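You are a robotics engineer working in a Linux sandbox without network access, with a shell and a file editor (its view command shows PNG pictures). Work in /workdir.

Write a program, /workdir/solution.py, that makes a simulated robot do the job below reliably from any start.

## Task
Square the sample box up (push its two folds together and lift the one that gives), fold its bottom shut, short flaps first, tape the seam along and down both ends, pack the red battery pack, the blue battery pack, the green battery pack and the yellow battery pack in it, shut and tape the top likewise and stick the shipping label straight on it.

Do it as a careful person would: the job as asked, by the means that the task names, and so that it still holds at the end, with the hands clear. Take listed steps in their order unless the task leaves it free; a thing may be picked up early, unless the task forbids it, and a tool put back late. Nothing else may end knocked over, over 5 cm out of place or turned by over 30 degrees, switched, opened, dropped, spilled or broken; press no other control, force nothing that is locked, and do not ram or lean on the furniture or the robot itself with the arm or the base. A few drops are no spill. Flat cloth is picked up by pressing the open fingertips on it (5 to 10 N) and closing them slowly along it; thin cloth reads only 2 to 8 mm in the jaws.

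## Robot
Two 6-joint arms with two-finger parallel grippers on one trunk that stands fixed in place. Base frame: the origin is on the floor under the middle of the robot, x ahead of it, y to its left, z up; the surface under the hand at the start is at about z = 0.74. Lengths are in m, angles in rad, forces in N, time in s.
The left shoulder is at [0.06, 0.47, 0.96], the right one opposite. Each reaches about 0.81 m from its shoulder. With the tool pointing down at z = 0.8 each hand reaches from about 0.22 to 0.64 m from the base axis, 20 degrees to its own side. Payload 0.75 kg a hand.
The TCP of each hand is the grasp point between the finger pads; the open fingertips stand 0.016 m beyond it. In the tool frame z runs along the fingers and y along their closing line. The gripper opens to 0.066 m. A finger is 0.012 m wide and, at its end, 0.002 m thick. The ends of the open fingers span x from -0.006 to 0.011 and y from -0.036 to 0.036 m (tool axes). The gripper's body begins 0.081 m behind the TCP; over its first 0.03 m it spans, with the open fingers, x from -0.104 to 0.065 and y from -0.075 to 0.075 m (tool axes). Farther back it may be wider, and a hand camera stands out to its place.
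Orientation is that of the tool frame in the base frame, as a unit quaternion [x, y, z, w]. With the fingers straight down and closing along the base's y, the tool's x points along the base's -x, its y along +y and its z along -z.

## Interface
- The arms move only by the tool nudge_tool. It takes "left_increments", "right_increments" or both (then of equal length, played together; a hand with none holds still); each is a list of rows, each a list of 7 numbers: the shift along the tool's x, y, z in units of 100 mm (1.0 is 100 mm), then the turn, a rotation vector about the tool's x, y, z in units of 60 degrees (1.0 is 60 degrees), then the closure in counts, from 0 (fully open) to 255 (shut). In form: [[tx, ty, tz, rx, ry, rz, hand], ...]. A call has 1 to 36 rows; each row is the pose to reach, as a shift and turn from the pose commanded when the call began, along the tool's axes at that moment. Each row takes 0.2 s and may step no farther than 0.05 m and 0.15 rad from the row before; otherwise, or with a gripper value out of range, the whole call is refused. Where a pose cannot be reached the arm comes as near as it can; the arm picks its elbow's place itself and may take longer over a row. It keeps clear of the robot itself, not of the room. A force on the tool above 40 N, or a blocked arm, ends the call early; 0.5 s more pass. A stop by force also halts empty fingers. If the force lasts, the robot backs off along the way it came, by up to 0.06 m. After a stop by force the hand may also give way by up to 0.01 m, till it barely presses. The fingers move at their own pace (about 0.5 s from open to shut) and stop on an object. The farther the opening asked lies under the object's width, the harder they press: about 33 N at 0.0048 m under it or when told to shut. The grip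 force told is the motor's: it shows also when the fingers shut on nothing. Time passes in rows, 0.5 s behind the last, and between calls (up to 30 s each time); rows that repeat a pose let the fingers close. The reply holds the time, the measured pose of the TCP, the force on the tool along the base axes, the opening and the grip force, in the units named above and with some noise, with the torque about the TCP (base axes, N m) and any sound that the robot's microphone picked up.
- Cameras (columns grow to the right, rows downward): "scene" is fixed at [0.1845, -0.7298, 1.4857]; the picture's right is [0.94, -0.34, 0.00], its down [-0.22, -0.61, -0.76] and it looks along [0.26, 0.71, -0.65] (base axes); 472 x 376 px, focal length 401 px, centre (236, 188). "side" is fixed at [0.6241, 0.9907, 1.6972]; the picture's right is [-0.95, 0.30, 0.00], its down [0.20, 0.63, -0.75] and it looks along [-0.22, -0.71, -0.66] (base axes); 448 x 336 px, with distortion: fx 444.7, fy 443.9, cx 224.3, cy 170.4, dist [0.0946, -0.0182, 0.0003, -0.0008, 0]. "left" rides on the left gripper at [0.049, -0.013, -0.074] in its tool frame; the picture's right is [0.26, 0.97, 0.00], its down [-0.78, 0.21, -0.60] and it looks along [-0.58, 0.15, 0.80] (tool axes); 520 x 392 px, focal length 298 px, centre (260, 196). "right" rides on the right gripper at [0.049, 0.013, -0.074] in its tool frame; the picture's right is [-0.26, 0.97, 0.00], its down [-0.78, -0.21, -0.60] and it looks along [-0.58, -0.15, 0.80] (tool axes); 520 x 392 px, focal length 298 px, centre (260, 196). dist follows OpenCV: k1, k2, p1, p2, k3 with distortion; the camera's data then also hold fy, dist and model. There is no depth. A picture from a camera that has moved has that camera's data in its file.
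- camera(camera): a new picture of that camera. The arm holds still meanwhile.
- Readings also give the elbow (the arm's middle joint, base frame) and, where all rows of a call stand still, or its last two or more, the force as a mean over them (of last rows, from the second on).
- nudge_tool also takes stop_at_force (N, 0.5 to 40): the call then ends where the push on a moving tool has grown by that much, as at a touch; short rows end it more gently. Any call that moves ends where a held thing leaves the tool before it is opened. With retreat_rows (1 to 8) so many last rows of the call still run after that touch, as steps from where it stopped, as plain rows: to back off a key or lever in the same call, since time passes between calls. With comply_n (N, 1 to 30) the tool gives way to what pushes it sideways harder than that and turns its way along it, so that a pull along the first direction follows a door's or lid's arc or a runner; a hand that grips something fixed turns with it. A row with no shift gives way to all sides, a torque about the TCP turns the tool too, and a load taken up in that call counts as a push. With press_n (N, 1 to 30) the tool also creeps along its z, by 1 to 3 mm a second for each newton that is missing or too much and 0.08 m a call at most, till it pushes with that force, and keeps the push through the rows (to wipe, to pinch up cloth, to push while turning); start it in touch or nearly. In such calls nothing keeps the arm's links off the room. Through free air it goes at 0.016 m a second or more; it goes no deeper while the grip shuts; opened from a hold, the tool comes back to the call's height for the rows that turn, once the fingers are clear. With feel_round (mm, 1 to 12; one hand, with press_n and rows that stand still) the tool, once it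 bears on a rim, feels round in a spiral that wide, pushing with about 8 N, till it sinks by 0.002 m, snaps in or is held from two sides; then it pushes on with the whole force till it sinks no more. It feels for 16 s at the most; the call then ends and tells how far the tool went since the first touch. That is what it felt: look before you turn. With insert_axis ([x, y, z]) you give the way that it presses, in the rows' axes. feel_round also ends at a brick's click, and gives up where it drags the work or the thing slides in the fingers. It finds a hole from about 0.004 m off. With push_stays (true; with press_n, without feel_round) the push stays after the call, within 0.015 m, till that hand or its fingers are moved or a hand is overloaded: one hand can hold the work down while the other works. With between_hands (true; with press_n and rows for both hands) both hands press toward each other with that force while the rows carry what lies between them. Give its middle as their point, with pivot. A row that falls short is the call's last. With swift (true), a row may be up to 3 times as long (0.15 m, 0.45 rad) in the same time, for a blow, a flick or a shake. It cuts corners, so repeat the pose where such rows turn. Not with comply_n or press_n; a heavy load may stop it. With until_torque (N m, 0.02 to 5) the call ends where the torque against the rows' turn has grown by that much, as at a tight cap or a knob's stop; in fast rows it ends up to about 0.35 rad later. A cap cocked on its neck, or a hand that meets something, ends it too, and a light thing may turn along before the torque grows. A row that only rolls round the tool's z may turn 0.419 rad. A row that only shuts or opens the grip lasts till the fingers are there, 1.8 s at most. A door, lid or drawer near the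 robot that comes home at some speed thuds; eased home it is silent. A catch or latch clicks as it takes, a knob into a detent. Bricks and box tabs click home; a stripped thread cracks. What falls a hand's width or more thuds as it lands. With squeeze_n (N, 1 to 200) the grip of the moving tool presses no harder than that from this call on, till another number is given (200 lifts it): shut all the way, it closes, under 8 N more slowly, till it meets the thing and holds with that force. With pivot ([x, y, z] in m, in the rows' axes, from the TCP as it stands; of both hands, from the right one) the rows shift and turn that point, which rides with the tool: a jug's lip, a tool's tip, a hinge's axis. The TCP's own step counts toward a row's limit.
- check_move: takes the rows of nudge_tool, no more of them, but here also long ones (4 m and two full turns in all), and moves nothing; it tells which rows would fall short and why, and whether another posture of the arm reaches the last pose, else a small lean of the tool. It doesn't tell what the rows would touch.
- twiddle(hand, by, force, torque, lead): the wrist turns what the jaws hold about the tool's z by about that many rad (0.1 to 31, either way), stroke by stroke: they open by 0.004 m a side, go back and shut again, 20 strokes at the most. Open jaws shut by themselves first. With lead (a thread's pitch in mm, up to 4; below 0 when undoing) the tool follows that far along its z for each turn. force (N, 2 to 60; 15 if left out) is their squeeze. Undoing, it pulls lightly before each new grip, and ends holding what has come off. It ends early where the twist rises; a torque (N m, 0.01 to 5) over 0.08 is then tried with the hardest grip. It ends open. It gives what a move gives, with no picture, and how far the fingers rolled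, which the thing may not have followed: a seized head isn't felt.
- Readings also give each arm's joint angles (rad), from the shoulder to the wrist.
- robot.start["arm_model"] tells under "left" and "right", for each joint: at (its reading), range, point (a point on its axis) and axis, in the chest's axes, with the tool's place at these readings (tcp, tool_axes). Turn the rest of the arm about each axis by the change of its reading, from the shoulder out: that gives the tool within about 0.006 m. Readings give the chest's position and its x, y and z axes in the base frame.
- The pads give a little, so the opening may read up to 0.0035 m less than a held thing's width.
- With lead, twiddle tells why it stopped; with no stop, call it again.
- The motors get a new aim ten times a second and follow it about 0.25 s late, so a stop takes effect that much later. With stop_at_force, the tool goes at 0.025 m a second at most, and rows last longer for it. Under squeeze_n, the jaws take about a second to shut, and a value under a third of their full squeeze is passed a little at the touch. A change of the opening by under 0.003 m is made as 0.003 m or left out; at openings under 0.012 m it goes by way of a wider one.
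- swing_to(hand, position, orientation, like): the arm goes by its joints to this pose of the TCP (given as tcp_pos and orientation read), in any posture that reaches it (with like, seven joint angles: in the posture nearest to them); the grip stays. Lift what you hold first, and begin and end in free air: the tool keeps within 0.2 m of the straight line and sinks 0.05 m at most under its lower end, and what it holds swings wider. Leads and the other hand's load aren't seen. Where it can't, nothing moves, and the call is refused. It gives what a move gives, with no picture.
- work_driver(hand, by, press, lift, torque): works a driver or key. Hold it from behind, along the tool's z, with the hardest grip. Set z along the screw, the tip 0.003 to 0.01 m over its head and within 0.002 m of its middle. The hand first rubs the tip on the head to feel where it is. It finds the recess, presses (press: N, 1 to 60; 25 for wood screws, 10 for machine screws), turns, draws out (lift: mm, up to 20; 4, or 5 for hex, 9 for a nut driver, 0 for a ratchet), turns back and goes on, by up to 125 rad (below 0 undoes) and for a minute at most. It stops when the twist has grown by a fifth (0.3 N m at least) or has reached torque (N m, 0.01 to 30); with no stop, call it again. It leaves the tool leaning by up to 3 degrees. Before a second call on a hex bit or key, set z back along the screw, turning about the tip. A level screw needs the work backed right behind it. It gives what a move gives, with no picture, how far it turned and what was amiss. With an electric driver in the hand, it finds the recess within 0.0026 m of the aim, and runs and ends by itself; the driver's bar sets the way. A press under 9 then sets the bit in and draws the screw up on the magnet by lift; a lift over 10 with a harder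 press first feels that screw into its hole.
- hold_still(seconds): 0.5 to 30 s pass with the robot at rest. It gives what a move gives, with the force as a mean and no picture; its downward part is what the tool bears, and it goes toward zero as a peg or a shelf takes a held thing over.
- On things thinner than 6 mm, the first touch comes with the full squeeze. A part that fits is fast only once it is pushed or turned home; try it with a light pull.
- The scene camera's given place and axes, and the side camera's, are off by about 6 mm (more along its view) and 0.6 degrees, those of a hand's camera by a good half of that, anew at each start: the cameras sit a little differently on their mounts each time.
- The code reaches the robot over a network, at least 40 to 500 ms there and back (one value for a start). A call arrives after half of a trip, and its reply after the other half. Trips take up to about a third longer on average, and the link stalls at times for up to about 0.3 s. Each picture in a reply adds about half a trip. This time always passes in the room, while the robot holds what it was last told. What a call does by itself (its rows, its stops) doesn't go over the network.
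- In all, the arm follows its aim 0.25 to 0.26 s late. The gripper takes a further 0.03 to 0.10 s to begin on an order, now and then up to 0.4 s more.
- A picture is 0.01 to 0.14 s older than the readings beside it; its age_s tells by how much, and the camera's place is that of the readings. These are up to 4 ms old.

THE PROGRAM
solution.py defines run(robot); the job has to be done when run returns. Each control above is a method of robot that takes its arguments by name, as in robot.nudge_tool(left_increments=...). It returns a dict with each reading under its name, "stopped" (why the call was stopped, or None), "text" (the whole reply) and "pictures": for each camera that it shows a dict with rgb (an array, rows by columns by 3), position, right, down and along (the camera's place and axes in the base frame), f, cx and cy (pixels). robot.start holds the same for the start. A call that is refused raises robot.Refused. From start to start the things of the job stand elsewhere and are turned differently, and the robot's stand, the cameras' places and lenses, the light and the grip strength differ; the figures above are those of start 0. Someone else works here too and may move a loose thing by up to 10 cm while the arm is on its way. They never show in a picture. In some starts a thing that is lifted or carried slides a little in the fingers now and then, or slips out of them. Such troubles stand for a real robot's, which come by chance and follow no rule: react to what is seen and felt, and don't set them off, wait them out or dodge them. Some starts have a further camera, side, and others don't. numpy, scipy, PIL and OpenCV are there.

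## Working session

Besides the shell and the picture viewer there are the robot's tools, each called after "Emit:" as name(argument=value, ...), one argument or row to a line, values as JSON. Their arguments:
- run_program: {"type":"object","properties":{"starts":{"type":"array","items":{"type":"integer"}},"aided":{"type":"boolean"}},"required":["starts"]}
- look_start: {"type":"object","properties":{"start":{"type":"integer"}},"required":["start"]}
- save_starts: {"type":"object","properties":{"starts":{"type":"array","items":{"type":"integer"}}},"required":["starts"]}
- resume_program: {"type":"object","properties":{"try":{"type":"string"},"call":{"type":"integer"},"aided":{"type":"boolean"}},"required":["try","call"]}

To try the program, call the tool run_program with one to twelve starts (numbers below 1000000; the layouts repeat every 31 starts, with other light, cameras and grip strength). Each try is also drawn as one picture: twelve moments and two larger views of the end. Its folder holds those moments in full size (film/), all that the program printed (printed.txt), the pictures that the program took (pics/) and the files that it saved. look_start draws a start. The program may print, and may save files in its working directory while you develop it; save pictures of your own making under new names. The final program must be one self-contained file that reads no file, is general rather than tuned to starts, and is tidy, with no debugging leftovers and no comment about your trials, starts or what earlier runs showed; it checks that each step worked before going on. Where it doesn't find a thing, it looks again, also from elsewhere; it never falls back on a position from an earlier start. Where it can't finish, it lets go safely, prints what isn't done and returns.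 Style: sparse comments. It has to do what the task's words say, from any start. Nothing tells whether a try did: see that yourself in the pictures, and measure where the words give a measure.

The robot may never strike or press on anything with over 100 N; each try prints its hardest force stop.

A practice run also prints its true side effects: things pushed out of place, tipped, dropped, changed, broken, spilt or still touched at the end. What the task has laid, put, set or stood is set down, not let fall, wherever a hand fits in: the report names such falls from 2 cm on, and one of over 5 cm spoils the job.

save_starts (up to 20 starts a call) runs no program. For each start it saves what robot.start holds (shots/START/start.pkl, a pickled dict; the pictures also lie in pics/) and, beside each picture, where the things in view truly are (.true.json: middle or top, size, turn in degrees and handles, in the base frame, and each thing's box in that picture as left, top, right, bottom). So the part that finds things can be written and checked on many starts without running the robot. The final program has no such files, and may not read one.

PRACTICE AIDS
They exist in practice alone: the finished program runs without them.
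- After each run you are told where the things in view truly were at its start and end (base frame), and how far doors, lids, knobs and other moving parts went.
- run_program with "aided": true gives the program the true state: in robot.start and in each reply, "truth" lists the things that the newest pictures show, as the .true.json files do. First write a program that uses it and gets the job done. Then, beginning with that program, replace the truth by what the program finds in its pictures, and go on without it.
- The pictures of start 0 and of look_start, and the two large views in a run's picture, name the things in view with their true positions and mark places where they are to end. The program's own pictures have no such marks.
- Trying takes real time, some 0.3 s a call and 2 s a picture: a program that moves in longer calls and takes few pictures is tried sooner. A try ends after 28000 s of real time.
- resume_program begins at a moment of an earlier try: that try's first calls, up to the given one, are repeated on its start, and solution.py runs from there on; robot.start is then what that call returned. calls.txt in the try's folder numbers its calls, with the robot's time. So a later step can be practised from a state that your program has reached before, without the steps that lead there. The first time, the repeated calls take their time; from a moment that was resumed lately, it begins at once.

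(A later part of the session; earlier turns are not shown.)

```bash
cd /workdir; sed -n 420,790p p/e_job.py
```

```text
        return name in self.packed

    def drag(self, name, stations):
        """Slides a flat thing by pressing the open fingertips on it."""
        rig, here = self.rig, self.at(name)
        height = TABLE + self.bench.model[name].height
        options = []
        for h, tilt, k in product(HANDS, (0, -18, 18, -35, 35, -43, 43, -50, 50), (1, -1)):
            way = [flat(*x, height) @ tip([0, 0, 0], lean(Y, tilt), k * X) for x in (here, *stations)]
            options.append((h, [up(way[0], 0.08), up(way[0], 0.035), *way, up(way[-1], 0.07)], abs(tilt) / 25))
        option, q = self.easiest(options, [name])
        if not option:
            raise Trouble('the %s is out of reach' % name)
        if not self.approach(name, option, q):
            return False
        h, path, _ = option
        rig.follow({h: [path[2], (path[2], -7 * Z)]}, step=0.006)
        for A, B in zip(path[2:], path[3:-1]):
            force = 3 * unit(B[:3, 3] - A[:3, 3] + 1e-9) - 7 * Z
            rig.follow({h: [(A, force), (B, force)]}, step=0.01, swing=0.05)
        rig.follow({h: path[-2:]}, step=0.012)
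        self.bench.note(name, self.bench.model[name], np.r_[stations[-1], self.bench.at[name][3:]])
        return True

    def slide(self, name, holds, stations, opening):
        """Slides a thing over the table by the easiest of the holds, each a tool pose and a cost; as far as it can."""
        rig, here = self.rig, self.at(name)
        places = np.vstack([np.linspace(a, b, 5)[1:] for a, b in zip([here, *stations], stations)])
        for count in (len(places), len(places) // 2, len(places) // 4):
            motions = [up(flat(*x), 0.002) @ inv(flat(*here)) for x in (here, *places[:count])]
            option, q = self.easiest([(h, [T @ pose(-0.07 * Z), T, *[M @ T for M in motions]], cost)
                                      for h, (T, cost) in product(HANDS, holds)], [name])
            if option:
                break
        else:
            raise Trouble('the %s is out of reach' % name)
        h, (_, T, *way), _ = option
        rig.park(OTHER[h])
        rig.go(h, q, opening)
        rig.follow({h: T @ pose(-0.04 * Z)})
        rig.settle(h)
        rig.follow({h: T}, step=0.01)
        rig.jaws(h, SHUT)
        rig.follow({h: way}, step=0.008, swing=0.06)
        rig.settle(h, tries=1)
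        rig.jaws(h, opening)
        rig.follow({h: way[-1] @ pose(-0.07 * Z)})
        return places[count - 1]

    # ------------------------------------------------------------ the box

    def find_box(self):
        """Tells apart what the last action was expected to bring about and the state before it."""
        self.bench.find('box', *self.expected, (self.bench.model['box'], self.bench.at['box']))
        self.expected = []

    def flaps(self):
        return np.degrees(self.bench.at['box'][5:])

    def expect(self, long=None, short=None):
        x = self.bench.at['box'].copy()
        for k, angle in ((5, long), (7, short)):
            if angle is not None:
                x[k:k + 2] = rad(angle)
        self.expected = [(self.bench.model['box'], x)]

    def rim(self):
        """The middle of the upright box at the height of the long flaps' hinges, its length and its width axis."""
        B = self.bench.place('box')
        return B[:3, 3] + Z * Carton.RIM, B[:3, 0], B[:3, 1]

    def bring_box(self):
        def room_to_bend(x):
            return self.label_room(apply(flat(*x), dots((0.24, 0.121)) - 0.05 * X)).min()

        goal = FLAT_STATION + Y * np.clip(self.at('gun')[1] + 0.46, -0.06, 0)
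        goal[0] -= np.clip(0.02 - room_to_bend(goal), 0, 0.015)
        for attempt in range(6):
            self.find_box()
            here = self.at('box')
            spare = min(here[0] - 0.19 * np.cos(here[2]) - 0.338, room_to_bend(here) - 0.004)
            if (np.abs(here - goal) < [0.014, 0.018, 0.26 + 0.03 * attempt]).all() and spare > -0.003 * attempt:
                return
            beyond = goal + (goal - here) * [0.04, 0.08, 0] + Z * np.clip(goal[2] - here[2], -0.2, 0.2)
            ways = [[here + (beyond - here) * share, beyond]
                    for share in ([0.5, 0.5, 0.5], [0.9, 0.1, 0.9], [0.1, 0.9, 0.1], [0.9, 0.1, 0.1], [0.3, 0.3, 0.9])]

            def room(way):
                poses = [flat(*x) for a, b in zip([here] + way, way) for x in np.linspace(a, b, 7)[1:]]
                points = np.vstack([apply(T, dots((0.187, 0.121), 0.03)) for T in poses])
                return min(0.02, self.bench.room(points, ['box']).min())

            self.drag('box', max(ways, key=room))
        raise Trouble('the flat box does not come to its place')

    def choices(self, paths):
        return {h: self.rig.choose(h, paths[h], None, ('box', OTHER[h])) for h in HANDS}

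    def both(self, paths, grips):
        """Brings both hands to the starts of their paths, each given as a list of choices; tells which were taken."""
        rig = self.rig
        for checked in (False, True):
            chosen = self.choices(paths)
            if rig.room('left', chosen['left'][1])[0] < min(0.04, rig.room('left', chosen['left'][1], skip=['right'])[0]):
                rig.park('right')
            for h, grip in zip(HANDS, grips):
                rig.go(h, chosen[h][1], grip)
            if checked or self.confirm_box(HANDS):
                return {h: chosen[h][0] for h in HANDS}

    def confirm_box(self, hands):
        """Checks that the box is still there; tells whether the hands could see that without moving."""
        if any(self.bench.unmoved('box', h) for h in hands):
            return True
        before = self.at('box')
        self.bench.find('box', hands=hands)
        if (np.abs(self.at('box') - before) > [0.005, 0.005, 0.04]).any():
            raise Trouble('the box has been moved')
        return False

    def square(self):
        for attempt in range(5):
            x = self.bench.at['box']
            if -9 < np.degrees(x[4]) < 3.5 + attempt:
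                return
            if x[4] > rad(80):
                self.bench.note('box', FlatCarton(), np.r_[x[:3], FlatCarton.REST])
                if np.abs(x[:2] - FLAT_STATION[:2]).max() > 0.07 or attempt > 1:
                    self.bring_box()
            self.bend_box()
        raise Trouble('the box is not square')

    def bend_box(self):
        """The left hand stops one fold; the right pushes the other up, then holds the box bent past square."""
        rig, x = self.rig, self.bench.at['box']
        s, first = turn(Z, x[2]) @ X, 90 - np.degrees(x[4])
        c = np.r_[x[:2], TABLE] - s * Carton.WIDE * np.sin(x[4])

        def stop(d, z):
            return tip(c + s * (d - Carton.LONG) + Z * z, lean(s, 35), -s, TIP - 0.001 * Y)

        def fold(angle):
            return c + s * (Carton.LONG + 0.15 * np.cos(rad(angle))) + Z * (Carton.BOARD + 0.15 * np.sin(rad(angle)))

        def prod(angle, out=0.0, z=0.0):
            depth = np.interp(angle, [12, 35], [0.0005, 0.013])
            return tip(fold(angle) + s * out + Z * z, lean(-s, 20), -s, TIP - 0.033 * Y - depth * Z)

        def pushed(angle, force):
            return prod(angle), force * unit(c - Carton.LONG * s + Z * Carton.BOARD - fold(angle))

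        def roof(angle, lift=0.0):
            p = fold(angle) - s * np.interp(angle, [90, 120], [0.06, 0.056]) + Z * (Carton.BOARD + lift)
            T = tip(p, lean(-s, np.interp(angle, [100, 125], [14, 7])), -s, TIP + 0.033 * Y)
            return about(fold(angle), turn(Z, rad(20))) @ T

        self.both({'left': [[stop(-0.005, 0.08), stop(0, 0)]],
                   'right': [[prod(first, 0.01, 0.07), prod(first), roof(90), roof(140)]]}, (SHUT, OPEN))
        rig.follow({'left': stop(-0.007, 0.008), 'right': prod(first, 0.012, 0.004)}, step=0.01)
        rig.settle(*HANDS)
        rig.follow({'left': [stop(-0.005, 0), (stop(-0.005, 0), -4 * Z)], 'right': [prod(first, 0.006)] * 2}, step=0.004)
        rig.settle('right')
        c = c - s * 0.004
        S = stop(-0.001, 0)
        self.expected = [(Carton('side'), np.r_[(c + s * Carton.WIDE * np.sin(a))[:2], x[2], 0, a, np.zeros(4)])
                         for a in rad([0, -9, 9, 20, 35, 50, 65])]

        def squeeze(*stations):
            """Gives the distance between the folds."""
            for angle, force in stations:
                rig.follow({'left': (S, max(0, force - 3) * s - 4 * Z), 'right': pushed(angle, force)}, step=0.004)
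            return np.linalg.norm(apply(rig.now('left'), TIP) - apply(rig.now('right'), TIP - 0.033 * Y))

        def gives(start, force):
            squeeze((start, 0))
            rig.steer('right', s)
            if squeeze((start, force)) - squeeze((6, force), (12, 0.8 * force), (25, 8)) > 0.0035:
                return True
            squeeze((12, 8), (2, 8), (2, 0))
            return False

        if first < 8 and not any(gives(*way) for way in ((2, 18), (1.4, 22), (2.6, 24))):
            raise Trouble('neither fold of the box gives')
        rig.follow({'left': [(S, -4 * Z)] * 4, 'right': [pushed(angle, 4) for angle in np.linspace(max(first, 40), 82, 4)]},
                   step=0.01)
        rig.follow({'right': [(roof(85), -2 * s), (roof(85), -2 * s - 5 * Z)]}, step=0.005)
        rig.follow({'left': [stop(-0.002, 0.002), stop(-0.05, 0.05), stop(-0.13, 0.2)]})
        for angle, force in ((95, 5), (110, 3), (125, 1), (137, 0)):
            rig.follow({'right': [(roof(angle - 7), -force * Z - s), (roof(angle), -force * Z)]}, step=0.01)
        rig.wait(np.clip(0.5 * (90 - first), 1, 5))
        rig.follow({'right': [roof(125, 0.002), roof(110, 0.005), roof(100, 0.015), roof(100, 0.08)]}, step=0.008)
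        self.find_box()

    def tipping(self, model, goal, hold, way):
        """The motions of the box, the way from it to the left hand, and each hand's choice of holds and paths."""
        B, G = self.bench.place('box'), model.place(goal)
        lengthwise = abs(B[1, 0]) > 0.7
        n = unit((B[:3, 0] if lengthwise else B[:3, 1]) * [1, 1, 0])
        n, half = n * np.sign(n[1]), HALF_LENGTH if lengthwise else HALF_WIDTH
        c = apply(B, hold)
        spin = wrap(goal[2] - np.arctan2(n[1], n[0]), np.pi / 2)
        end = G[:3, 3] + turn(Z, spin) @ turn(n, way * np.pi / 2) @ (c - B[:3, 3])
        level = TABLE + 0.172 if way else c[2] + 0.012
        stations = [(c + 0.012 * Z, 0), *[([0.355, c[1] + (end[1] - c[1]) * t, level], t) for t in np.linspace(0, 1, 7)],
                    (end + 0.012 * Z, 1), (end, 1)]
        motions = [pose(p, turn(Z, spin * t) @ turn(n, way * np.pi / 2 * t)) @ pose(-c) for p, t in stations]
        d, holds, paths = lean(np.cross(n, Z), 15 + 45 * way), {h: [] for h in HANDS}, {h: [] for h in HANDS}
        for (h, k), slant, flip in product(SIDE.items(), (25, 33, 40), (1, -1)):
            z, y = d * np.sin(rad(slant)) - k * n * np.cos(rad(slant)), flip * np.cross(d, n)
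            point = np.array([0.009 if frame(z, y)[:, 0] @ n * k < 0 else -0.003, 0, 0.016])
            T = tip(c + k * n * half, z, y, point)
            holds[h].append((T, point))
            paths[h].append([shift(T, k * n * 0.04 + Z * 0.1), T, *[M @ T for M in motions]])
        return motions, n, holds, paths

    def tip_box(self, model, station, hold, way, *beyond):
        """Takes the box between both hands, tips it a quarter turn away (1), back (-1) or not at all, and sets it
        down as near the station as fits. Beyond is what it would be if it tipped on by itself."""
        rig, self.berth = self.rig, None
        for dy in (0, -0.03, -0.06, -0.09, -0.12, 0.03):
            goal = np.r_[station + Y * dy, np.zeros(6)]
            motions, n, holds, paths = self.tipping(model, goal, hold, way)
            with suppress(Trouble):
                self.choices(paths)
                break
        else:
            raise Trouble('there is no room to turn the box over')
        taken, T, force = self.both(paths, (SHUT, OPEN)), {}, 9 if model.other_end else 7
        self.expected = [(model, goal)] + [(other, goal + np.eye(9)[2] * yaw) for other, yaw in beyond]
        for h in HANDS:
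            T[h], rig.arm[h].point = holds[h][taken[h]]

        def squeezed(M):
            return {h: (M @ T[h], -force * k * M[:3, :3] @ n) for h, k in SIDE.items()}

        rig.follow({h: shift(T[h], k * n * 0.012) for h, k in SIDE.items()})
        rig.settle(*HANDS, near=0.002)
        rig.follow({h: [T[h], squeezed(np.eye(4))[h]] for h in HANDS}, step=0.005)
        rig.follow({h: [squeezed(M)[h] for M in motions[:-1]] for h in HANDS}, step=0.012, swing=0.07)
        down = motions[-1]
        for h in HANDS:
            rig.steer(h, down[:3, :3] @ n)
        rig.follow(squeezed(down), step=0.004, rest=1)
        rig.follow({h: [shift(down @ T[h], k * down[:3, :3] @ n * y + Z * z) for y, z in ((0, 0), (0.015, 0), (0.05, 0.1))]
                    for h, k in SIDE.items()}, step=0.012)
        for h in HANDS:
            rig.arm[h].point = TIP
        self.find_box()

    def stand_up(self):
        for _ in range(4):
            if self.bench.model['box'].stance == 'upright':
                return
            if abs(wrap(self.at('box')[2] - np.pi / 2, np.pi)) > 0.36:
                self.tip_box(Carton('side'), FOLD_STATION * [1, 1, np.sign(wrap(self.at('box')[2]))], 0 * Z, 0)
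            else:
                self.tip_box(Carton('upright'), FOLD_STATION, 0 * Z, 1)
        raise Trouble('the box does not stand up')

    def turn_over(self):
        """From bottom up on to its end, and on to its bottom."""
        on_end, upright = Carton('end', 90), Carton('upright', 90)
        for _ in range(6):
            model, (_, y, yaw) = self.bench.model['box'], self.at('box')
            if model.stance == 'end':
                way = int(np.sign(np.cos(yaw)))
                self.tip_box(upright, self.station(), -0.015 * Z, way, (on_end, np.pi * (way > 0)))
            elif not model.other_end:
                self.tip_box(on_end, np.array([0.35, y, 0]), -0.015 * Z, 1, (upright, 0))
            else:
                return
        raise Trouble('the box does not turn over')

    def station(self):
        """The place for packing, shifted if the tape gun would come near the label feeder."""
        spots = PACK_STATION + np.outer(np.arange(-4, 5) * 0.01, Y)
        heads = np.array([apply(flat(*x), dots((0.02, 0.035), 0.01) + X * (HALF_LENGTH + 0.035)) for x in spots])
        room = self.label_room(heads).min(1)
        return spots[np.argmin(np.abs(spots - PACK_STATION)[:, 1] + 3 * np.maximum(0, 0.012 - room))]

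    def open_box(self):
        return flat(*self.station()), (0.114, 0.127, 1)

    def slide_box(self, station):
        """Slides and turns the standing box by one long flap."""
        self.berth = station
        for _ in range(4):
            top, a, b = self.rim()
            here, model, x = self.at('box'), self.bench.model['box'], self.bench.at['box']
            goal = np.r_[station[:2], here[2] + wrap(station[2] - here[2] - 0.7, np.pi) + 0.7]
            if (np.abs(here - goal) < [0.008, 0.012, 0.06]).all():
                return
            holds = []
            for (side, angle), k in product(zip((b, -b), rad(self.flaps())), (1, -1)):
                T = tip(top + side * 0.0768 - lean(side, np.degrees(angle)) * 0.05, lean(side, np.degrees(angle) * 0.8), k * side)
                holds.append((T, 3 * abs(angle)))
            self.expected = [(model, np.r_[station, x[3:] if abs(goal[2] - station[2]) < 1 else x[[3, 4, 6, 5, 8, 7]]]),
                             (model, np.r_[(here + goal) / 2, x[3:]])]
            way = np.linspace(here, goal, 5)[1:]
            if abs(goal[2] - here[2]) > 0.3:
                way[:3, 0] -= np.clip(0.165 - self.label_room(way * [1, 1, 0] + Z * TABLE).min(), 0, 0.03)
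            self.slide('box', holds, way, 110 if self.flaps()[:2].max() < 25 else 160)
            self.find_box()
        raise Trouble('the box does not come to its place')

    def fold_short_flaps(self):
        for attempt in range(4):
            if self.flaps()[2:].min() > 87 - attempt:
                return
            self.bend_short_flaps()
        raise Trouble('a short flap stands up again')

    def bend_short_flaps(self):
        """Both are held bent far in, so that they stay down."""
        rig = self.rig
        top, a, b = self.rim()
        top, first = top - Z * (Carton.RIM - Carton.LOW_RIM), np.clip(self.flaps()[2:].min() - 5, 0, 80)
        ends = {self.nearer(top + a): a, OTHER[self.nearer(top + a)]: -a}

        def press(h, angle, way=None):
            e, radius, (flip, more) = ends[h], np.interp(angle, [60, 130], [0.055, 0.042]), way or taken[h]
            n = e * np.cos(rad(angle)) + Z * np.sin(rad(angle))
            z = lean(-e, np.interp(angle, [95, 145], [20, 4]))
            if e[0] > 0.7:
                z = a * np.tan(rad(np.interp(angle, [0, 90, 130], [8, 0, -3]))) - Z
                z = z - SIDE[h] * b * np.tan(rad(more + np.interp(angle, [0, 60, 130], [32, 24, 14])))
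            p = top + e * 0.1118 + (Z * np.cos(rad(angle)) - e * np.sin(rad(angle))) * radius + n * 0.003
            return tip(p, z, flip * a), -n * 0.16 / radius

        def outside_flap(h, z, way=None):
            T, force = press(h, first, way)
            return shift(T, Z * z - 0.015 * unit(force))

        ways = list(product((1, -1), (0, 4)))
        paths = {h: [[outside_flap(h, 0.03 + first / 1500, way), outside_flap(h, 0, way)]
                     + [press(h, angle, way)[0] for angle in np.linspace(first, 152, 6)] for way in ways] for h in HANDS}
        taken = {h: ways[k] for h, k in self.both(paths, (SHUT, SHUT)).items()}
        self.expect(short=90)
        rig.follow({h: outside_flap(h, 0) for h in HANDS})
        rig.settle(*HANDS, near=0.002)
        rig.follow({h: [press(h, angle) for angle in np.linspace(first, 90, 7)] for h in HANDS}, step=0.008)
        for h in HANDS:
            rig.steer(h, Z)
        rig.follow({h: [press(h, angle) for angle in np.linspace(100, 152, 6)] for h in HANDS}, step=0.008)
        rig.wait(5 if first < 45 else 2)
        rig.follow({h: [press(h, 125)[0], press(h, 100)[0], shift(press(h, 90)[0], Z * 0.1 + k * Y * 0.04)]
                    for h, k in SIDE.items()}, step=0.01)
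        self.find_box()

    def on_long_flap(self, h, angle, outer, slant):
        """The tool pose with the fingertips on the outer or inner face of a long flap, and the way to push."""
        top, a, b = self.rim()
        e = SIDE[h] * b
        n = (e * np.cos(rad(angle)) + Z * np.sin(rad(angle))) * (1 if outer else -1)
        p = top + e * 0.0768 + (Z * np.cos(rad(angle)) - e * np.sin(rad(angle))) * 0.055 + n * (0.002 if outer else 0.004)
        return tip(p, lean(-e, slant), b), -n

    def fold_long_flaps(self):
        rig, first = self.rig, self.flaps()[:2].min()

        def press(h, angle, force=None):
            T, way = self.on_long_flap(h, angle, True, np.interp(angle, [-45, 0, 60], [55, 35, 30]))
            return T, way * (5 * np.clip((angle - first) / 60 + 0.1, 0, 1) if force is None else force)

        def off(h, y, z):
            return shift(press(h, first)[0], SIDE[h] * self.rim()[2] * y + Z * z)

        self.both({h: [[off(h, 0.05, 0.04), press(h, first)[0], press(h, 90)[0]]] for h in HANDS}, (SHUT, SHUT))
        self.expect(long=50, short=90)
        rig.follow({h: [off(h, 0.04, 0), shift(press(h, first)[0], -0.008 * press(h, first, 1)[1])] for h in HANDS})
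        rig.settle(*HANDS, near=0.002)
```

```bash
cd /workdir; sed -n 790,1124p p/e_job.py; cat p/z_run.py
```

```text
        rig.settle(*HANDS, near=0.002)
        rig.follow({h: [press(h, angle) for angle in np.linspace(first, 80, 13)] + [press(h, 90), press(h, 90, 11)]
                    for h in HANDS}, step=0.008, rest=1)
        rig.follow({h: [press(h, angle)[0] for angle in (85, 65, 45)] + [shift(press(h, 45)[0], Z * 0.06 + k * Y * 0.1)]
                    for h, k in SIDE.items()}, step=0.012)
        self.find_box()
        if self.flaps()[:2].min() < 38:
            raise Trouble('a long flap stands up again')

    def spread_long_flaps(self):
        rig = self.rig

        def press(h, angle):
            T, way = self.on_long_flap(h, angle, False, np.interp(angle, [-60, 0], [35, 20]))
            return T, way * 4 * np.clip(-angle / 50, 0, 1)

        def inside(h, z):
            return shift(press(h, 0)[0], Z * z - SIDE[h] * self.rim()[2] * 0.012)

        self.both({h: [[inside(h, 0.05), inside(h, 0), press(h, -85)[0]]] for h in HANDS}, (SHUT, SHUT))
        self.expect(long=-40)
        rig.settle(*HANDS, near=0.002)
        rig.follow({h: [inside(h, 0)] + [press(h, angle) for angle in np.linspace(0, -85, 9)] for h in HANDS},
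                   step=0.008, rest=1)
        rig.follow({h: [press(h, -60)[0], press(h, -38)[0], up(press(h, -25)[0], 0.07)] for h in HANDS}, step=0.012)
        self.find_box()
        if self.flaps()[:2].max() > -25:
            raise Trouble('the long flaps are not spread')

    # ------------------------------------------------------------ tape

    def find_gun(self):
        """Its home goes along with it if someone else has moved it. Should it stand on edge, it is laid down."""
        before = self.at('gun')
        for _ in range(4):
            if not self.bench.find('gun', *[(model, self.bench.at['gun']) for model in (Gun(), StandingGun())], hands=['right']):
                break
            self.lay_down('gun', Gun(), 0.033, 0.085)
        else:
            raise Trouble('the tape gun does not lie down')
        if not self.gun_handled:
            self.gun_home = (before if self.gun_home is None else self.gun_home) + self.at('gun') - before
        self.gun_handled = False

    def gun_off(self, x):
        return gap(flat(*x), flat(*self.at('gun')))

    @staticmethod
    def gun_way(x, H):
        """Tool poses that lift the gun from x and roll it upright, low over the table."""
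        G, aside = flat(*x), Y * np.clip(-0.42 - x[1], 0, 0.15)
        return [shift(G @ about(HeldGun.PINCH, turn(X, share * np.pi / 2)), Z * z + aside * share) @ inv(H)
                for z, share in ((0, 0), (0.02, 0), (0.035, 0.15), (0.05, 0.3), (0.08, 0.65), (0.11, 1))]

    def handy(self, x, limit):
        """The nearest place, turned from x by up to the limit, from which the wrist can roll the gun upright."""
        arm = self.rig.arm['right']
        for angle in rad(np.arange(0, limit + 1, 3)):
            turned = plan(flat(*x) @ about(HeldGun.PINCH, turn(Z, angle)))
            way = self.gun_way(turned, HeldGun.GRIPPED)
            for q in arm.postures(way[0]):
                Q = arm.track(q, way)
                if Q is not None and q[3] > 0 and q[4] > 0.2 and arm.margin(Q) > 0.15:
                    return turned, q
        return None, None

    def slide_gun(self, goal):
        if goal is None:
            raise Trouble('the tape gun is out of reach')
        G, here = self.bench.place('gun'), self.at('gun')
        holds = [(G @ tip(HeldGun.PINCH + [along, 0, 0.005], lean(X, tilt), k * Y), abs(tilt) / 20 - 20 * along)
                 for along, tilt, k in product((-0.015, -0.05), (0, 12, 25, 40, -12), (1, -1)) if tilt >= 0 or along < -0.03]
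        self.gun_handled = True
        way = np.linspace(here, here + [*(goal - here)[:2], wrap(goal[2] - here[2])], 3)[1:]
        self.bench.note('gun', self.bench.model['gun'], np.r_[self.slide('gun', holds, way, 50), 0])

    def take_gun(self):
        rig, h = self.rig, 'right'
        for _ in range(6):
            self.find_gun()
            x, q = self.handy(self.at('gun'), 9)
            if q is None or self.gun_off(self.gun_home)[0] > 0.05:
                self.slide_gun(self.handy(self.gun_home, 60)[0])
                continue
            way = self.gun_way(x, HeldGun.GRIPPED)
            over, near = (shift(way[0], Z * z - 0.03 * way[0][:3, 2]) for z in (0.085, 0.04))
            if self.approach('gun', (h, [over, near]), rig.arm[h].nearest(rig.arm[h].postures(over), q)):
                break
        else:
            raise Trouble('the tape gun is not where it was seen')
        rig.jaws(h, 50)
        rig.follow({h: way[0]}, step=0.008)
        rig.settle(h)
        self.gun_handled, self.holding[h] = True, self.return_gun
        self.bench.note('gun', self.bench.model['gun'], np.r_[x, 0])
        rig.jaws(h, SHUT)
        self.hold_gun(HeldGun.GRIPPED)
        rig.blocks['gun'] = []
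        rig.follow({h: way[1:]}, step=0.01)
        self.gun_rest = rig.goal[h]

    def hold_gun(self, H):
        arm = self.rig.arm['right']
        if not 0.016 < self.rig.width['right'] < 0.028:
            raise Trouble('the tape gun is not in the fingers')
        self.gun = H
        arm.carry(np.c_[apply(H, Gun.BALLS[:, :3]), Gun.BALLS[:, 3]], 4.0, apply(H, [0.02, 0, 0.025]))
        arm.point = apply(H, Gun.ROLLER)

    def measure_gun(self):
        view = self.rig.shoot('right')[0]
        view.place = self.rig.arm['right'].eye
        model = HeldGun(self.gun)
        x, share = snap([view], model, np.zeros(6), model.spread, (25, 15, 8, 5, 3))
        self.hold_gun(model.place(x))

    def return_gun(self):
        rig, h = self.rig, 'right'
        arm, way = rig.arm[h], self.gun_way(self.at('gun'), self.gun)
        if rig.width[h] > 0.012:
            if gap(rig.aim(h), way[-1])[0] > 0.2:
                rig.go(h, arm.nearest(arm.postures(way[-1]), self.gun_rest), step=0.025)
            rig.follow({h: way[-2:0:-1]}, step=0.01)
            rig.settle(h)
            rig.follow({h: way[0]}, step=0.004, rest=1)
        else:
            self.bench.note('gun', self.bench.model['gun'], np.r_[apply(rig.now(h), self.gun[:3, 3])[:2], self.at('gun')[2], 0])
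        self.holding.pop(h, None)
        arm.carry()
        arm.point = TIP
        rig.jaws(h, 50)
        rig.follow({h: shift(rig.aim(h), 0.085 * Z - 0.03 * rig.aim(h)[:3, 2])})
        self.bench.note('gun', self.bench.model['gun'], self.bench.at['gun'])

    def stow_gun(self):
        for _ in range(4):
            self.find_gun()
            if (self.gun_off(self.gun_home) < [0.03, rad(20)]).all():
                return
            self.slide_gun(self.gun_home)
        raise Trouble('the tape gun is not back in its place')

    def sealed(self):
        _, a, b = self.rim()
        return self.taped('left', -a, lean(a, 38)) and self.taped('right', a, lean(b - 0.6 * a, 58))

    def shut_box(self):
        return StiffCarton('upright', np.degrees(self.bench.model['box'].other_end)), np.r_[self.bench.at['box'][:5], [np.pi / 2] * 4]

    def tape(self):
        """The box has no berth any more once a strip lies on it."""
        if self.berth is not None and (gap(flat(*self.at('box')), flat(*self.berth)) > [0.022, 0.09]).any():
            self.slide_box(self.berth)
        if self.berth is not None or not self.sealed():
            self.lay_strip()
            self.find_box()
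            if not self.sealed():
                raise Trouble('the tape does not hold the seam and both ends')
        self.bench.note('box', *self.shut_box())

    def lay_strip(self):
        """Up the far end, along the seam while the left hand holds the flaps, and down the near end."""
        rig, h, radius, force = self.rig, 'right', 0.012, 6
        top, a, b = self.rim()
        top, W = top + Z * Carton.BOARD / 2, HALF_LENGTH + radius

        def roll(d, z, pitch, along=0.0, down=0.0):
            R = turn(b, rad(pitch)) @ np.column_stack([a, Z, -b])
            return pose(top + a * d + Z * z - R @ Gun.ROLLER, R) @ inv(self.gun), a * along - Z * down

        def run(*stations, step=0.004, rest=0, pressing=None):
            rig.follow({h: [roll(*station) for station in stations]}, step=step, swing=0.06, rest=rest)
            if pressing is None:
                rig.settle(h, tries=2, near=0.0015)
            else:
                rig.steer(h, pressing)

        def astride(z):
            return tip(top - a * 0.015 + Z * z, lean(a, 40), b, [-0.003, 0, 0.016])

        def beside(k, y, z):
            return tip(top + b * y + Z * z, lean(-b, 40), k * a)

        rig.park('left')
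        self.take_gun()
        start = shift(roll(0.13, 0.06, 60)[0], -b * 0.15)
        postures = [q for q in rig.arm[h].postures(start) if q[4] > 0]
        if not postures:
            raise Trouble('the seam is out of reach')
        rig.go(h, postures[0], step=0.025)
        self.measure_gun()
        for checked in (False, True):
            rig.enter('left', [[astride(0.07), astride(0)]], OPEN, skip=['box'])
            if checked or self.confirm_box(['left']):
                break
        rig.settle('left', near=0.002)
        self.expected = [self.shut_box()]
        rig.follow({'left': [astride(0.045), (astride(0.015), -6 * Z)]}, step=0.008)
        rig.steer('left', Z)
        rig.follow({'left': [(astride(0), -10 * Z), (astride(0), -15 * Z)]}, step=0.006)
        run((0.14, 0.055, 68), (W + 0.01, 0.025, 74), step=0.02)
        run((W + 0.008, -0.01, 78), (W + 0.007, -0.036, 82), step=0.008)
        run((W, -0.036, 82), (W, -0.036, 82, -force), rest=2, pressing=a)
        for z, pitch in ((-0.022, 81), (-0.008, 78)):
            run((W, z, pitch, -force, -1), step=0.003, pressing=a)
        run((W, -0.006, 78), (W, radius + 0.002, 75))
        run((W - 0.017, radius + 0.003, 75))
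        run((W - 0.017, radius, 75), (W - 0.017, radius, 75, 0, force), rest=1, pressing=Z)
        self.berth = None
        for d in (0.085, 0.055):
            run((d, radius, 75, -1, force), step=0.005, pressing=Z)
        rig.follow({'left': [astride(0.005), shift(astride(0.04), -a * 0.02)]}, step=0.01)
        k, q, _ = rig.choose('left', [[beside(k, 0.09, 0.04), beside(k, 0.056, 0)] for k in (1, -1)], skip=['box', h])
        k = (1, -1)[k]
        rig.sweep('left', q, grip=OPEN)
        rig.follow({'left': beside(k, 0.056, 0.02)})
        rig.settle('left', tries=1, near=0.002)
        rig.follow({'left': [beside(k, 0.056, 0.002), (beside(k, 0.056, 0.002), -12 * Z)]}, step=0.006)
        for d, pitch in ((0.02, 70), (-0.02, 63), (-0.055, 55), (-0.085, 45), (-0.108, 35)):
            run((d, radius, pitch, -1, force), step=0.006, pressing=Z)
        run((-0.11, radius, 35), (-W - 0.003, radius, 35), (-W - 0.003, -0.008, 35))
        run((-W, -0.008, 35), (-W, -0.008, 35, force), rest=1, pressing=a)
        for z in (-0.026, -0.045):
            run((-W, z, 35, force, 1), pressing=a)
        rig.follow({h: [roll(-W, -0.045, 35), roll(-W - 0.008, -0.041, 35), roll(-W - 0.012, 0.085, 35)]}, step=0.01)
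        rig.follow({'left': [beside(k, 0.056, 0.01), beside(k, 0.17, 0.1)]})
        self.return_gun()

    def taped(self, h, end, way):
        """Whether the strip, deeper in colour than the card, lies down this end and, clear of glare, on the seam beyond."""
        top, _, b = self.rim()
        corner = top + end * HALF_LENGTH + Z * Carton.BOARD / 2
        view = self.rig.look(h, corner, way, 0.24)
        tone = np.log(cv2.GaussianBlur(view.rgb, (0, 0), 1) + np.float32(6))

        def depth(line, *offsets):
            points = np.vstack([line + b * y for y in offsets])
            values = sample(tone[..., 0] - tone[..., 2], view.project(points))[view.shows(points)]
            return np.median(values) if len(values) > 4 else np.nan

        lines = [corner - np.outer(np.linspace(*span, 9), along)
                 for along, span in ((end, (0.1, 0.16)), (end, (0.16, 0.21)), (Z, (0.014, 0.028)))]
        return not any(depth(line, y, y * 1.6) < depth(line, -0.06, -0.045, 0.045, 0.06) + 0.15
                       for line in lines for y in (-0.007, 0.007))

    # ------------------------------------------------------------ label

    def label_paths(self):
        """Ways to draw the label off its feeder, more steeply if the box is near, and to lay it on the box."""
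        L, options = self.bench.place('label'), []
        middle = flat(*self.at('box'), self.rim()[0][2] + Carton.BOARD / 2) @ pose(0.02 * X)
        for h, k, pitch, yaw in product(HANDS, (1, -1), (65, 55, 45, 35), (0, 12, 24)):
            way = turn(Z, rad(-SIDE[h] * yaw)) @ X
            top = middle @ pose(np.clip(0.015 * SIDE[h] - middle[1, 3], -0.03, 0.03) * Y)

            def held(d, z, pitch):
                return tip([d, 0, z], lean(way, pitch), k * Z)

            A = L @ held(-0.048, 0, pitch)
            draw = [up(shift(A, -0.045 * A[:3, 2]), 0.04), shift(A, -0.025 * A[:3, 2]), A]
            draw += [L @ held(-0.048 - d, z + t * (65 - pitch) / 1000, pitch + t * (63 - pitch))
                     for d, z, t in ((0.015, 0.01, 0.15), (0.04, 0.03, 0.5), (0.08, 0.05, 0.85), (0.12, 0.11, 1))]
            lay = [top @ held(d, z, 63)
                   for d, z in ((-0.031, 0.1), (-0.031, 0.065), (-0.039, 0.045), (-0.045, 0.02), (-0.048, 0.007))]
            away = [top @ held(*station) for station in ((-0.059, 0.008, 60), (-0.066, 0.018, 54), (-0.066, 0.07, 50))]
            options.append((h, draw + lay + away, (65 - pitch) / 15 + yaw / 12, top))
        return options

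    def stick_label(self):
        rig, bench = self.rig, self.bench
        for _ in range(3):
            bench.find('label', hands=[self.nearer(bench.place('label')[:3, 3])])
            option, q = self.easiest(self.label_paths(), ['label'])
            if not option:
                raise Trouble('the label is out of reach')
            if self.approach('label', option, q):
                break
        else:
            raise Trouble('the label is not where it was seen')
        h, path, _, goal = option
        other, draw, lay, away = OTHER[h], path[:8], path[8:12], path[12:]
        rig.jaws(h, 155)
        rig.follow({h: draw[2]}, step=0.008)
        rig.settle(h)
        rig.jaws(h, SHUT)
        rig.follow({h: draw[3:]}, step=0.008)
        rig.settle(h)
        rig.follow({h: lay}, step=0.005)
        rig.settle(h, tries=1)

        def dab(k, slant, d, y, z):
            return goal @ tip([d, y, z], lean(SIDE[h] * Y, slant), k * X)

        ways = list(product((1, -1), (15, 30, 45)))
        places = (-0.025, 0), (-0.046, 0), (-0.046, 0.025), (-0.046, -0.025), (0.045, -0.025), (0.045, 0.025)
        way = ways[rig.enter(other, [[dab(*way, 0.035, 0, 0.06)] + [dab(*way, *p, 0) for p in places] for way in ways],
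                             SHUT, [slant / 30 for _, slant in ways], ['box', h])]

        def press(d, y):
            rig.follow({other: [dab(*way, d, y, 0.012), dab(*way, d, y, 0), (dab(*way, d, y, 0), -7 * Z)]}, step=0.008, rest=1)

        def lift(d, y):
            rig.follow({other: [dab(*way, d, y, 0), dab(*way, d, y, 0.012)]})

        press(0.04, 0)
        lift(0.04, 0)
        press(0.004, 0)
        rig.jaws(h, 215)
        rig.follow({h: away}, step=0.005)
        lift(0.004, 0)
        rig.park(h)
        for d, y in places:
            press(d, y)
            lift(d, y)
        rig.follow({other: dab(*way, 0.035, 0, 0.07)})
        rig.park(other)
        rig.blocks['feeder'] = rig.blocks['label']
        bench.find('label', (Label(goal[2, 3] - TABLE), np.r_[plan(goal), 0]), hands=[h])
        if abs(wrap(self.at('label')[2] - plan(goal)[2], np.pi)) > rad(10):
            print('the label is not straight')

    def steps(self):
        def closing(end):
            return [('fold the short %s flaps' % end, self.fold_short_flaps),
                    *[('turn the box for taping', self.slide_box, TAPE_STATION)] * (end == 'bottom'),
                    ('fold the long %s flaps' % end, self.fold_long_flaps), ('tape the ' + end, self.tape),
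                    ('put the tape gun back', self.stow_gun)]

        return [('find the things', self.bench.survey), ('clear the place for the box', self.tidy, self.in_the_way),
                ('bring the box to its place', self.bring_box), ('fetch the far packs', self.tidy, self.far_off),
                ('square the box up', self.square), ('stand the box bottom up', self.stand_up), *closing('bottom'),
                ('turn the box over', self.turn_over), ('place the box for packing', lambda: self.slide_box(self.station())),
                ('spread the top flaps', self.spread_long_flaps),
                *[('pack the %s battery pack' % name, self.pack, name) for name in PACKS], *closing('top'),
                ('stick the label on', self.stick_label)]


def run(robot):
    job = Job(robot)
    steps, undone = job.steps(), []
    for k, (text, action, *args) in enumerate(steps):
        try:
            job.attempt(action, *args)
        except Trouble:
            undone.append(text)
            if action != job.stow_gun:
                undone += [step[0] for step in steps[k + 1:]]
                break
    job.recover()
    print('not done: ' + '; '.join(undone) if undone else 'done')
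```

```bash
cd /workdir; cat p/b_rig.py
```

```text
class Rig:
    """Both arms, commanded in calibrated base coordinates, with a force that the fingertips are to exert."""

    def __init__(self, robot):
        self.robot = robot
        self.arm = {h: Arm(h) for h in HANDS}
        self.q, self.width = {}, {}
        self.take(robot.start)
        self.sent, self.goal, self.trim, self.heading, self.push = {}, {}, {}, {}, {}
        self.grip = {h: OPEN for h in HANDS}
        self.blocks = {'platform': [(pose([0, 0, 0.44]), [0.185, 0.6, 0.405])],
                       'back row': [(pose([0.98, 0, 0.74]), [0.3, 1.0, 0.09]), (pose([1.03, 0, 0.74]), [0.3, 1.0, 0.3])]}
        self.lens = {}
        for h, arm in self.arm.items():
            self.lens[h] = arm.eye = inv(arm.fk(self.q[h])) @ camera_pose(robot.start['pictures'][h])
        self.floor = 0.86
        self.random = np.random.default_rng(0)
        self.adrift = set()
        for h in HANDS:
            self.restart(h, self.q[h])

    def restart(self, h, q):
        self.sent[h] = self.goal[h] = q
        self.trim[h], self.heading[h], self.push[h] = np.zeros(6), np.zeros(6), np.zeros(3)

    def take(self, reply):
        self.last = reply
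        for h, arm in self.arm.items():
            rough = np.delete(reply[h + '_joint angles'], 2)
            T = pose(reply[h + '_tcp_pos'], Rot.from_quat(reply[h + '_orientation']).as_matrix())
            q = arm.nearest(arm.ik(T), rough)
            self.q[h] = q if q is not None and np.abs(q - rough).max() < 0.01 else rough
            self.width[h] = reply[h + '_width']

    def now(self, h):
        return self.arm[h].tool(self.q[h])

    def aim(self, h):
        return self.arm[h].tool(self.goal[h])

    def miss(self, h):
        point = self.arm[h].point
        return apply(self.now(h), point) - apply(self.aim(h), point)

    def force(self, h):
        return np.array(self.last[h + '_wrist_force'])

    def commands(self, h, track, pushes):
        """The postures to command so that the soft joints follow the track."""
        out = [self.sent[h]]
        for q, push in zip(track, pushes):
            self.heading[h] = np.clip(self.heading[h] + (q - self.goal[h]) / 0.006, -1, 1)
            self.goal[h], self.push[h] = q, push
            out.append(q + self.trim[h] + self.arm[h].lead(q, self.heading[h], push))
        return np.array(out)

    def play(self, tracks, grips=None, pushes=None):
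        """Runs joint tracks of equal length."""
        self.grip.update(grips or {})
        commands = {h: self.commands(h, track, pushes[h] if pushes else [self.push[h]] * len(track))
                    for h, track in tracks.items()}
        sizes = np.max([[gap(self.arm[h].fk(a), self.arm[h].fk(b)) / [0.046, 0.14] for a, b in zip(Q, Q[1:])]
                        for h, Q in commands.items()], (0, 2))
        times = [(k, (i + 1) / n) for k, n in enumerate(sizes.astype(int) + 1) for i in range(n)]
        for first in range(0, len(times), 36):
            rows = {}
            for h, Q in commands.items():
                back, rows[h] = inv(self.arm[h].fk(self.sent[h])), []
                for k, t in times[first:first + 36]:
                    self.sent[h] = Q[k] * (1 - t) + Q[k + 1] * t
                    D = back @ self.arm[h].fk(self.sent[h])
                    rows[h].append(np.r_[D[:3, 3] * 10, rotvec(D[:3, :3]) * 3 / np.pi, self.grip[h]].tolist())
            self.call('nudge_tool', tracks, **{h + '_increments': rows[h] for h in rows})

    def call(self, control, hands, **arguments):
        """After a call that ends early, the commanded pose is known only roughly until the arm has swung."""
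        try:
            self.take(getattr(self.robot, control)(**arguments))
            if self.last['stopped']:
                raise Trouble(self.last['stopped'])
            if 'out of reach' in self.last['text']:
                raise FellShort('a pose was out of reach')
        except (Trouble, self.robot.Refused) as cause:
            for h in hands:
                self.restart(h, self.q[h])
                self.adrift.add(h)
            raise cause if isinstance(cause, Trouble) else Trouble(str(cause))

    def follow(self, paths, step=0.02, swing=0.08, rest=0):
        """Moves in straight lines through stations, each a pose or a (pose, force); both hands keep in step."""
        legs = {h: [(self.aim(h), self.push[h])] + [S if isinstance(S, tuple) else (S, np.zeros(3))
                                                    for S in (P if isinstance(P, list) else [P])]
                for h, P in paths.items()}
        poses, pushes = {h: [] for h in legs}, {h: [] for h in legs}
        for k in range(1, len(next(iter(legs.values())))):
            sizes = [(*gap(P[k - 1][0], P[k][0]), np.linalg.norm(P[k][1] - P[k - 1][1])) for P in legs.values()]
            n = max(1, int(np.ceil((np.array(sizes) / [step, swing, 3.0]).max() - 1e-6)))
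            for (h, P), t in product(legs.items(), np.arange(1, n + 1) / n):
                poses[h].append(blend(P[k - 1][0], P[k][0], t))
                pushes[h].append(P[k - 1][1] * (1 - t) + P[k][1] * t)
        tracks = {h: self.arm[h].track(self.goal[h], P + P[-1:] * rest) for h, P in poses.items()}
        for h, track in tracks.items():
            if track is None:
                raise Trouble('the %s hand cannot reach %s' % (h, poses[h][-1][:3, 3].round(2)))
        self.play(tracks, None, {h: F + F[-1:] * rest for h, F in pushes.items()})

    def sweep(self, h, *postures, grip=None, step=0.035):
        """Moves along straight lines in joint space."""
        arm, track = self.arm[h], [self.goal[h]]
        for q in postures:
            fine = np.linspace(track[-1], q, 9)
            sizes = [gap(arm.fk(a), arm.fk(b)) / [step, step * 3.3] for a, b in zip(fine, fine[1:])]
            n = max(1, int(np.ceil(8 * max(np.max(sizes), np.abs(fine[1] - fine[0]).max() / 0.16))))
            track += list(np.linspace(track[-1], q, n + 1)[1:])
        self.trim[h], self.push[h] = self.trim[h] * 0.5, np.zeros(3)
        self.play({h: track[1:]}, None if grip is None else {h: grip})

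    def settle(self, *hands, tries=3, near=0.0012):
        """Trims the command until the readings agree with the goal."""
        for _ in range(tries):
            off = [h for h in hands if (gap(self.now(h), self.aim(h)) > [near, near * 10]).any()]
            if not off:
                break
            for h in off:
                self.trim[h] = np.clip(self.trim[h] + 0.8 * (self.goal[h] - self.q[h]), -0.06, 0.06)
            self.play({h: [self.goal[h]] for h in off})

    def steer(self, h, free):
        """Trims away the error of the working point, except along the way in which it presses."""
        arm, e = self.arm[h], -self.miss(h)
        w = rotvec(self.aim(h)[:3, :3] @ self.now(h)[:3, :3].T)
        q = self.goal[h] + arm.offsets
        J = np.vstack([arm.levers(q, arm.point).T, 0.15 * arm.joints(q)[1].T])
        step = np.linalg.solve(J.T @ J + 1e-4 * np.eye(6), J.T @ np.r_[e - free * (e @ free), w * 0.15])
        self.trim[h] = np.clip(self.trim[h] + 0.7 * step, -0.06, 0.06)

    def wait(self, seconds):
        self.take(self.robot.hold_still(seconds=float(seconds)))

    def jaws(self, h, count):
        self.play({h: [self.goal[h]] * 2}, {h: count})

    def room(self, h, Q, floor=None, fingers=True, skip=()):
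        """The least distance from things and from the other arm, for each posture."""
        centres, radii = self.arm[h].balls(Q, self.width[h], fingers)
        d = centres[..., 2] - (self.floor if floor is None else floor)
        for name, blocks in self.blocks.items():
            for block in blocks * (name not in skip):
                d = np.minimum(d, outside(block, centres))
        if OTHER[h] not in skip:
            others, sizes = self.arm[OTHER[h]].balls(self.goal[OTHER[h]], self.width[OTHER[h]])
            d = np.minimum(d, (np.linalg.norm(centres[:, :, None] - others[0], axis=-1) - sizes).min(-1) - 0.005)
        return np.minimum((d - radii).min(1), self.arm[h].own_room(Q))

    def route(self, h, q):
        """A clear way: straight in the joints, in a low arch with a load, else the shortest through random postures."""
        arm, start = self.arm[h], self.goal[h]
        ends = self.room(h, [start, q])

        def clear(way):
            Q = np.vstack([np.linspace(a, b, int(np.abs(b - a).max() / 0.04) + 2) for a, b in zip(way, way[1:])])
            need = np.min([end - 0.002 + 0.06 * np.abs(Q - e).max(1) for end, e in zip(ends, (start, q))], 0)
            return (self.room(h, Q) >= np.minimum(need, 0.025)).all()

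        def between(t, spread):
            noise = self.random.normal(size=6) * [0.5, 0.5, 0.5, 1, 1, 0.7] - [0.4, 0.5, 0, 0, 0, 0]
            return np.clip(start + (q - start) * t + noise * spread, arm.LOW + 0.05, arm.HIGH - 0.05)

        def arch(rise, t):
            middle = start + (q - start) * t
            a, m, b = (apply(arm.tool(e), TIP) for e in (start, middle, q))
            return arm.moved(middle, a + (b - a) * t + Z * rise * np.sin(np.pi * t) - m)

        if clear([start, q]):
            return [q]
        for rise in np.arange(0, 0.2, 0.025) if arm.weight else []:
            way = [start, *[arch(rise, t) for t in np.arange(1, 6) / 6], q]
            if arm.margin(np.array(way)) > 0.03 and clear(way):
                return way[1:]
        for spread in (0.3, 0.6, 1.0, 1.5):
            ways = [[start, between(self.random.random(), spread), q] for _ in range(120)]
            ways += [[start, between(0.1, spread), between(0.9, spread), q] for _ in range(240)]
            for way in sorted(ways, key=lambda w: np.linalg.norm(np.diff(w, axis=0), axis=1).sum()):
                if self.room(h, way[1:-1]).min() > 0.015 and clear(way):
                    return way[1:]
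        raise Trouble('there is no clear way for the %s hand' % h)

    def go(self, h, q, grip=None, step=0.035):
        """Moves through free air, by swinging the joints where the wrist does not follow."""
        with suppress(FellShort):
            self.sweep(h, *self.route(h, q), grip=grip, step=step)
        if np.abs(self.q[h] - q).max() > 0.3:
            self.restart(h, self.q[h])
            self.adrift.add(h)
        if h in self.adrift:
            for via in self.route(h, q):
                T = self.arm[h].fk(via)
                self.call('swing_to', [h], hand=h, position=T[:3, 3].tolist(), like=np.insert(via, 2, 0).tolist(),
                          orientation=Rot.from_matrix(T[:3, :3]).as_quat().tolist())
                self.restart(h, via)
            self.adrift.remove(h)

    def choose(self, h, paths, costs=None, skip=()):
        """Of several paths, each starting in free air: the index of the easiest, its first posture and its cost."""
        arm, found = self.arm[h], []
        for k, path in enumerate(paths):
            path = path[:1] + [blend(A, B, t) for A, B in zip(path, path[1:])
                               for t in np.linspace(0, 1, 2 + int(gap(A, B)[1] / 0.5))[1:]]
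            for q in arm.postures(path[0]):
                Q = arm.track(q, path)
                if Q is None:
                    continue
                air = self.room(h, Q[0], skip=[name for name in skip if name in HANDS])[0]
                body = min(self.room(h, Q, TABLE + 0.01, False, skip).min(),
                           self.room(h, Q, 0, True, {*self.blocks} - {'label'} | {*skip, *HANDS}).min())
                cost = np.abs(q - self.goal[h]) @ [0.2, 0.2, 0.2, 0.3, 0.2, 0.15] + 0.3 * np.abs(Q[:, 3]).max()
                cost += 10 * max(0, 0.25 - arm.margin(Q)) + 5 * max(0, 0.35 - np.abs(Q[:, 4]).min())
                cost += 200 * max(0, 0.012 - min(air, body)) + 0.3 * np.abs(np.diff(Q[:, 3], prepend=q[3])).max()
                if min(air, body) > -0.004:
                    found.append((k, q, cost + (0 if costs is None else costs[k])))
        if not found:
            raise Trouble('the %s hand cannot get to its work' % h)
        return min(found, key=lambda e: e[2])

    def enter(self, h, paths, grip=None, costs=None, skip=()):
        k, q, _ = self.choose(h, paths, costs, skip)
        self.go(h, q, grip)
        return k

    def park(self, h):
        self.go(h, np.array([0.35, -0.35, 1.75, 0, 1.65, 0.35]), OPEN)

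    def shoot(self, h):
        """A picture with the fingers and the other arm masked out, and the posture that it was taken in."""
        arm, other = self.arm[h], OTHER[h]
        self.play({h: [self.goal[h]] * 3})
        picture = self.robot.camera(camera=h)['pictures'][h]
        q = arm.nearest(arm.ik(camera_pose(picture) @ inv(self.lens[h])), self.q[h])
        q = self.q[h] if q is None or np.abs(q - self.q[h]).max() > 0.05 else q
        view = View(picture, arm.tool(q) @ arm.eye)
        if self.grip[h] == OPEN:
            view.free *= arm.free
        centres, radii = self.arm[other].balls(self.q[other], self.width[other])
        depths = apply(inv(view.place), centres[0])[:, 2]
        for uv, radius, depth in zip(view.project(centres[0]), radii, depths):
            if depth > 0.05:
                cv2.circle(view.free, tuple(map(int, uv)), int((radius + 0.01) / depth * view.f), 0, -1)
        return view, q

    def look(self, h, target, way=None, far=0.28):
        """A view of the target from a place that is easy to reach, if possible along the given way."""
        arm, paths, costs = self.arm[h], [], []
        sight, headings = arm.eye[:3, :3] @ unit([0, -0.15, 1]), np.arange(18) * np.pi / 9
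        turns = [turn(Z, a) @ frame(lean(X, pitch), Y) for a, pitch in product(headings, (-20, -5, 10))]
        if way is not None and way[2] > -0.6:
            turns = [frame(way, turn(way, a) @ Z) @ frame(sight, Y).T for a in headings]
        for R, more in product(turns, (0, 0.06)):
            paths.append([pose(target - R @ (sight * (far + more) + arm.eye[:3, 3]), R)])
            costs.append(3 * more + (-0.6 * R[2, 0] if way is None else 3 * np.linalg.norm(R @ sight - way)))
        self.enter(h, paths, OPEN, costs)
        return self.shoot(h)[0]
```

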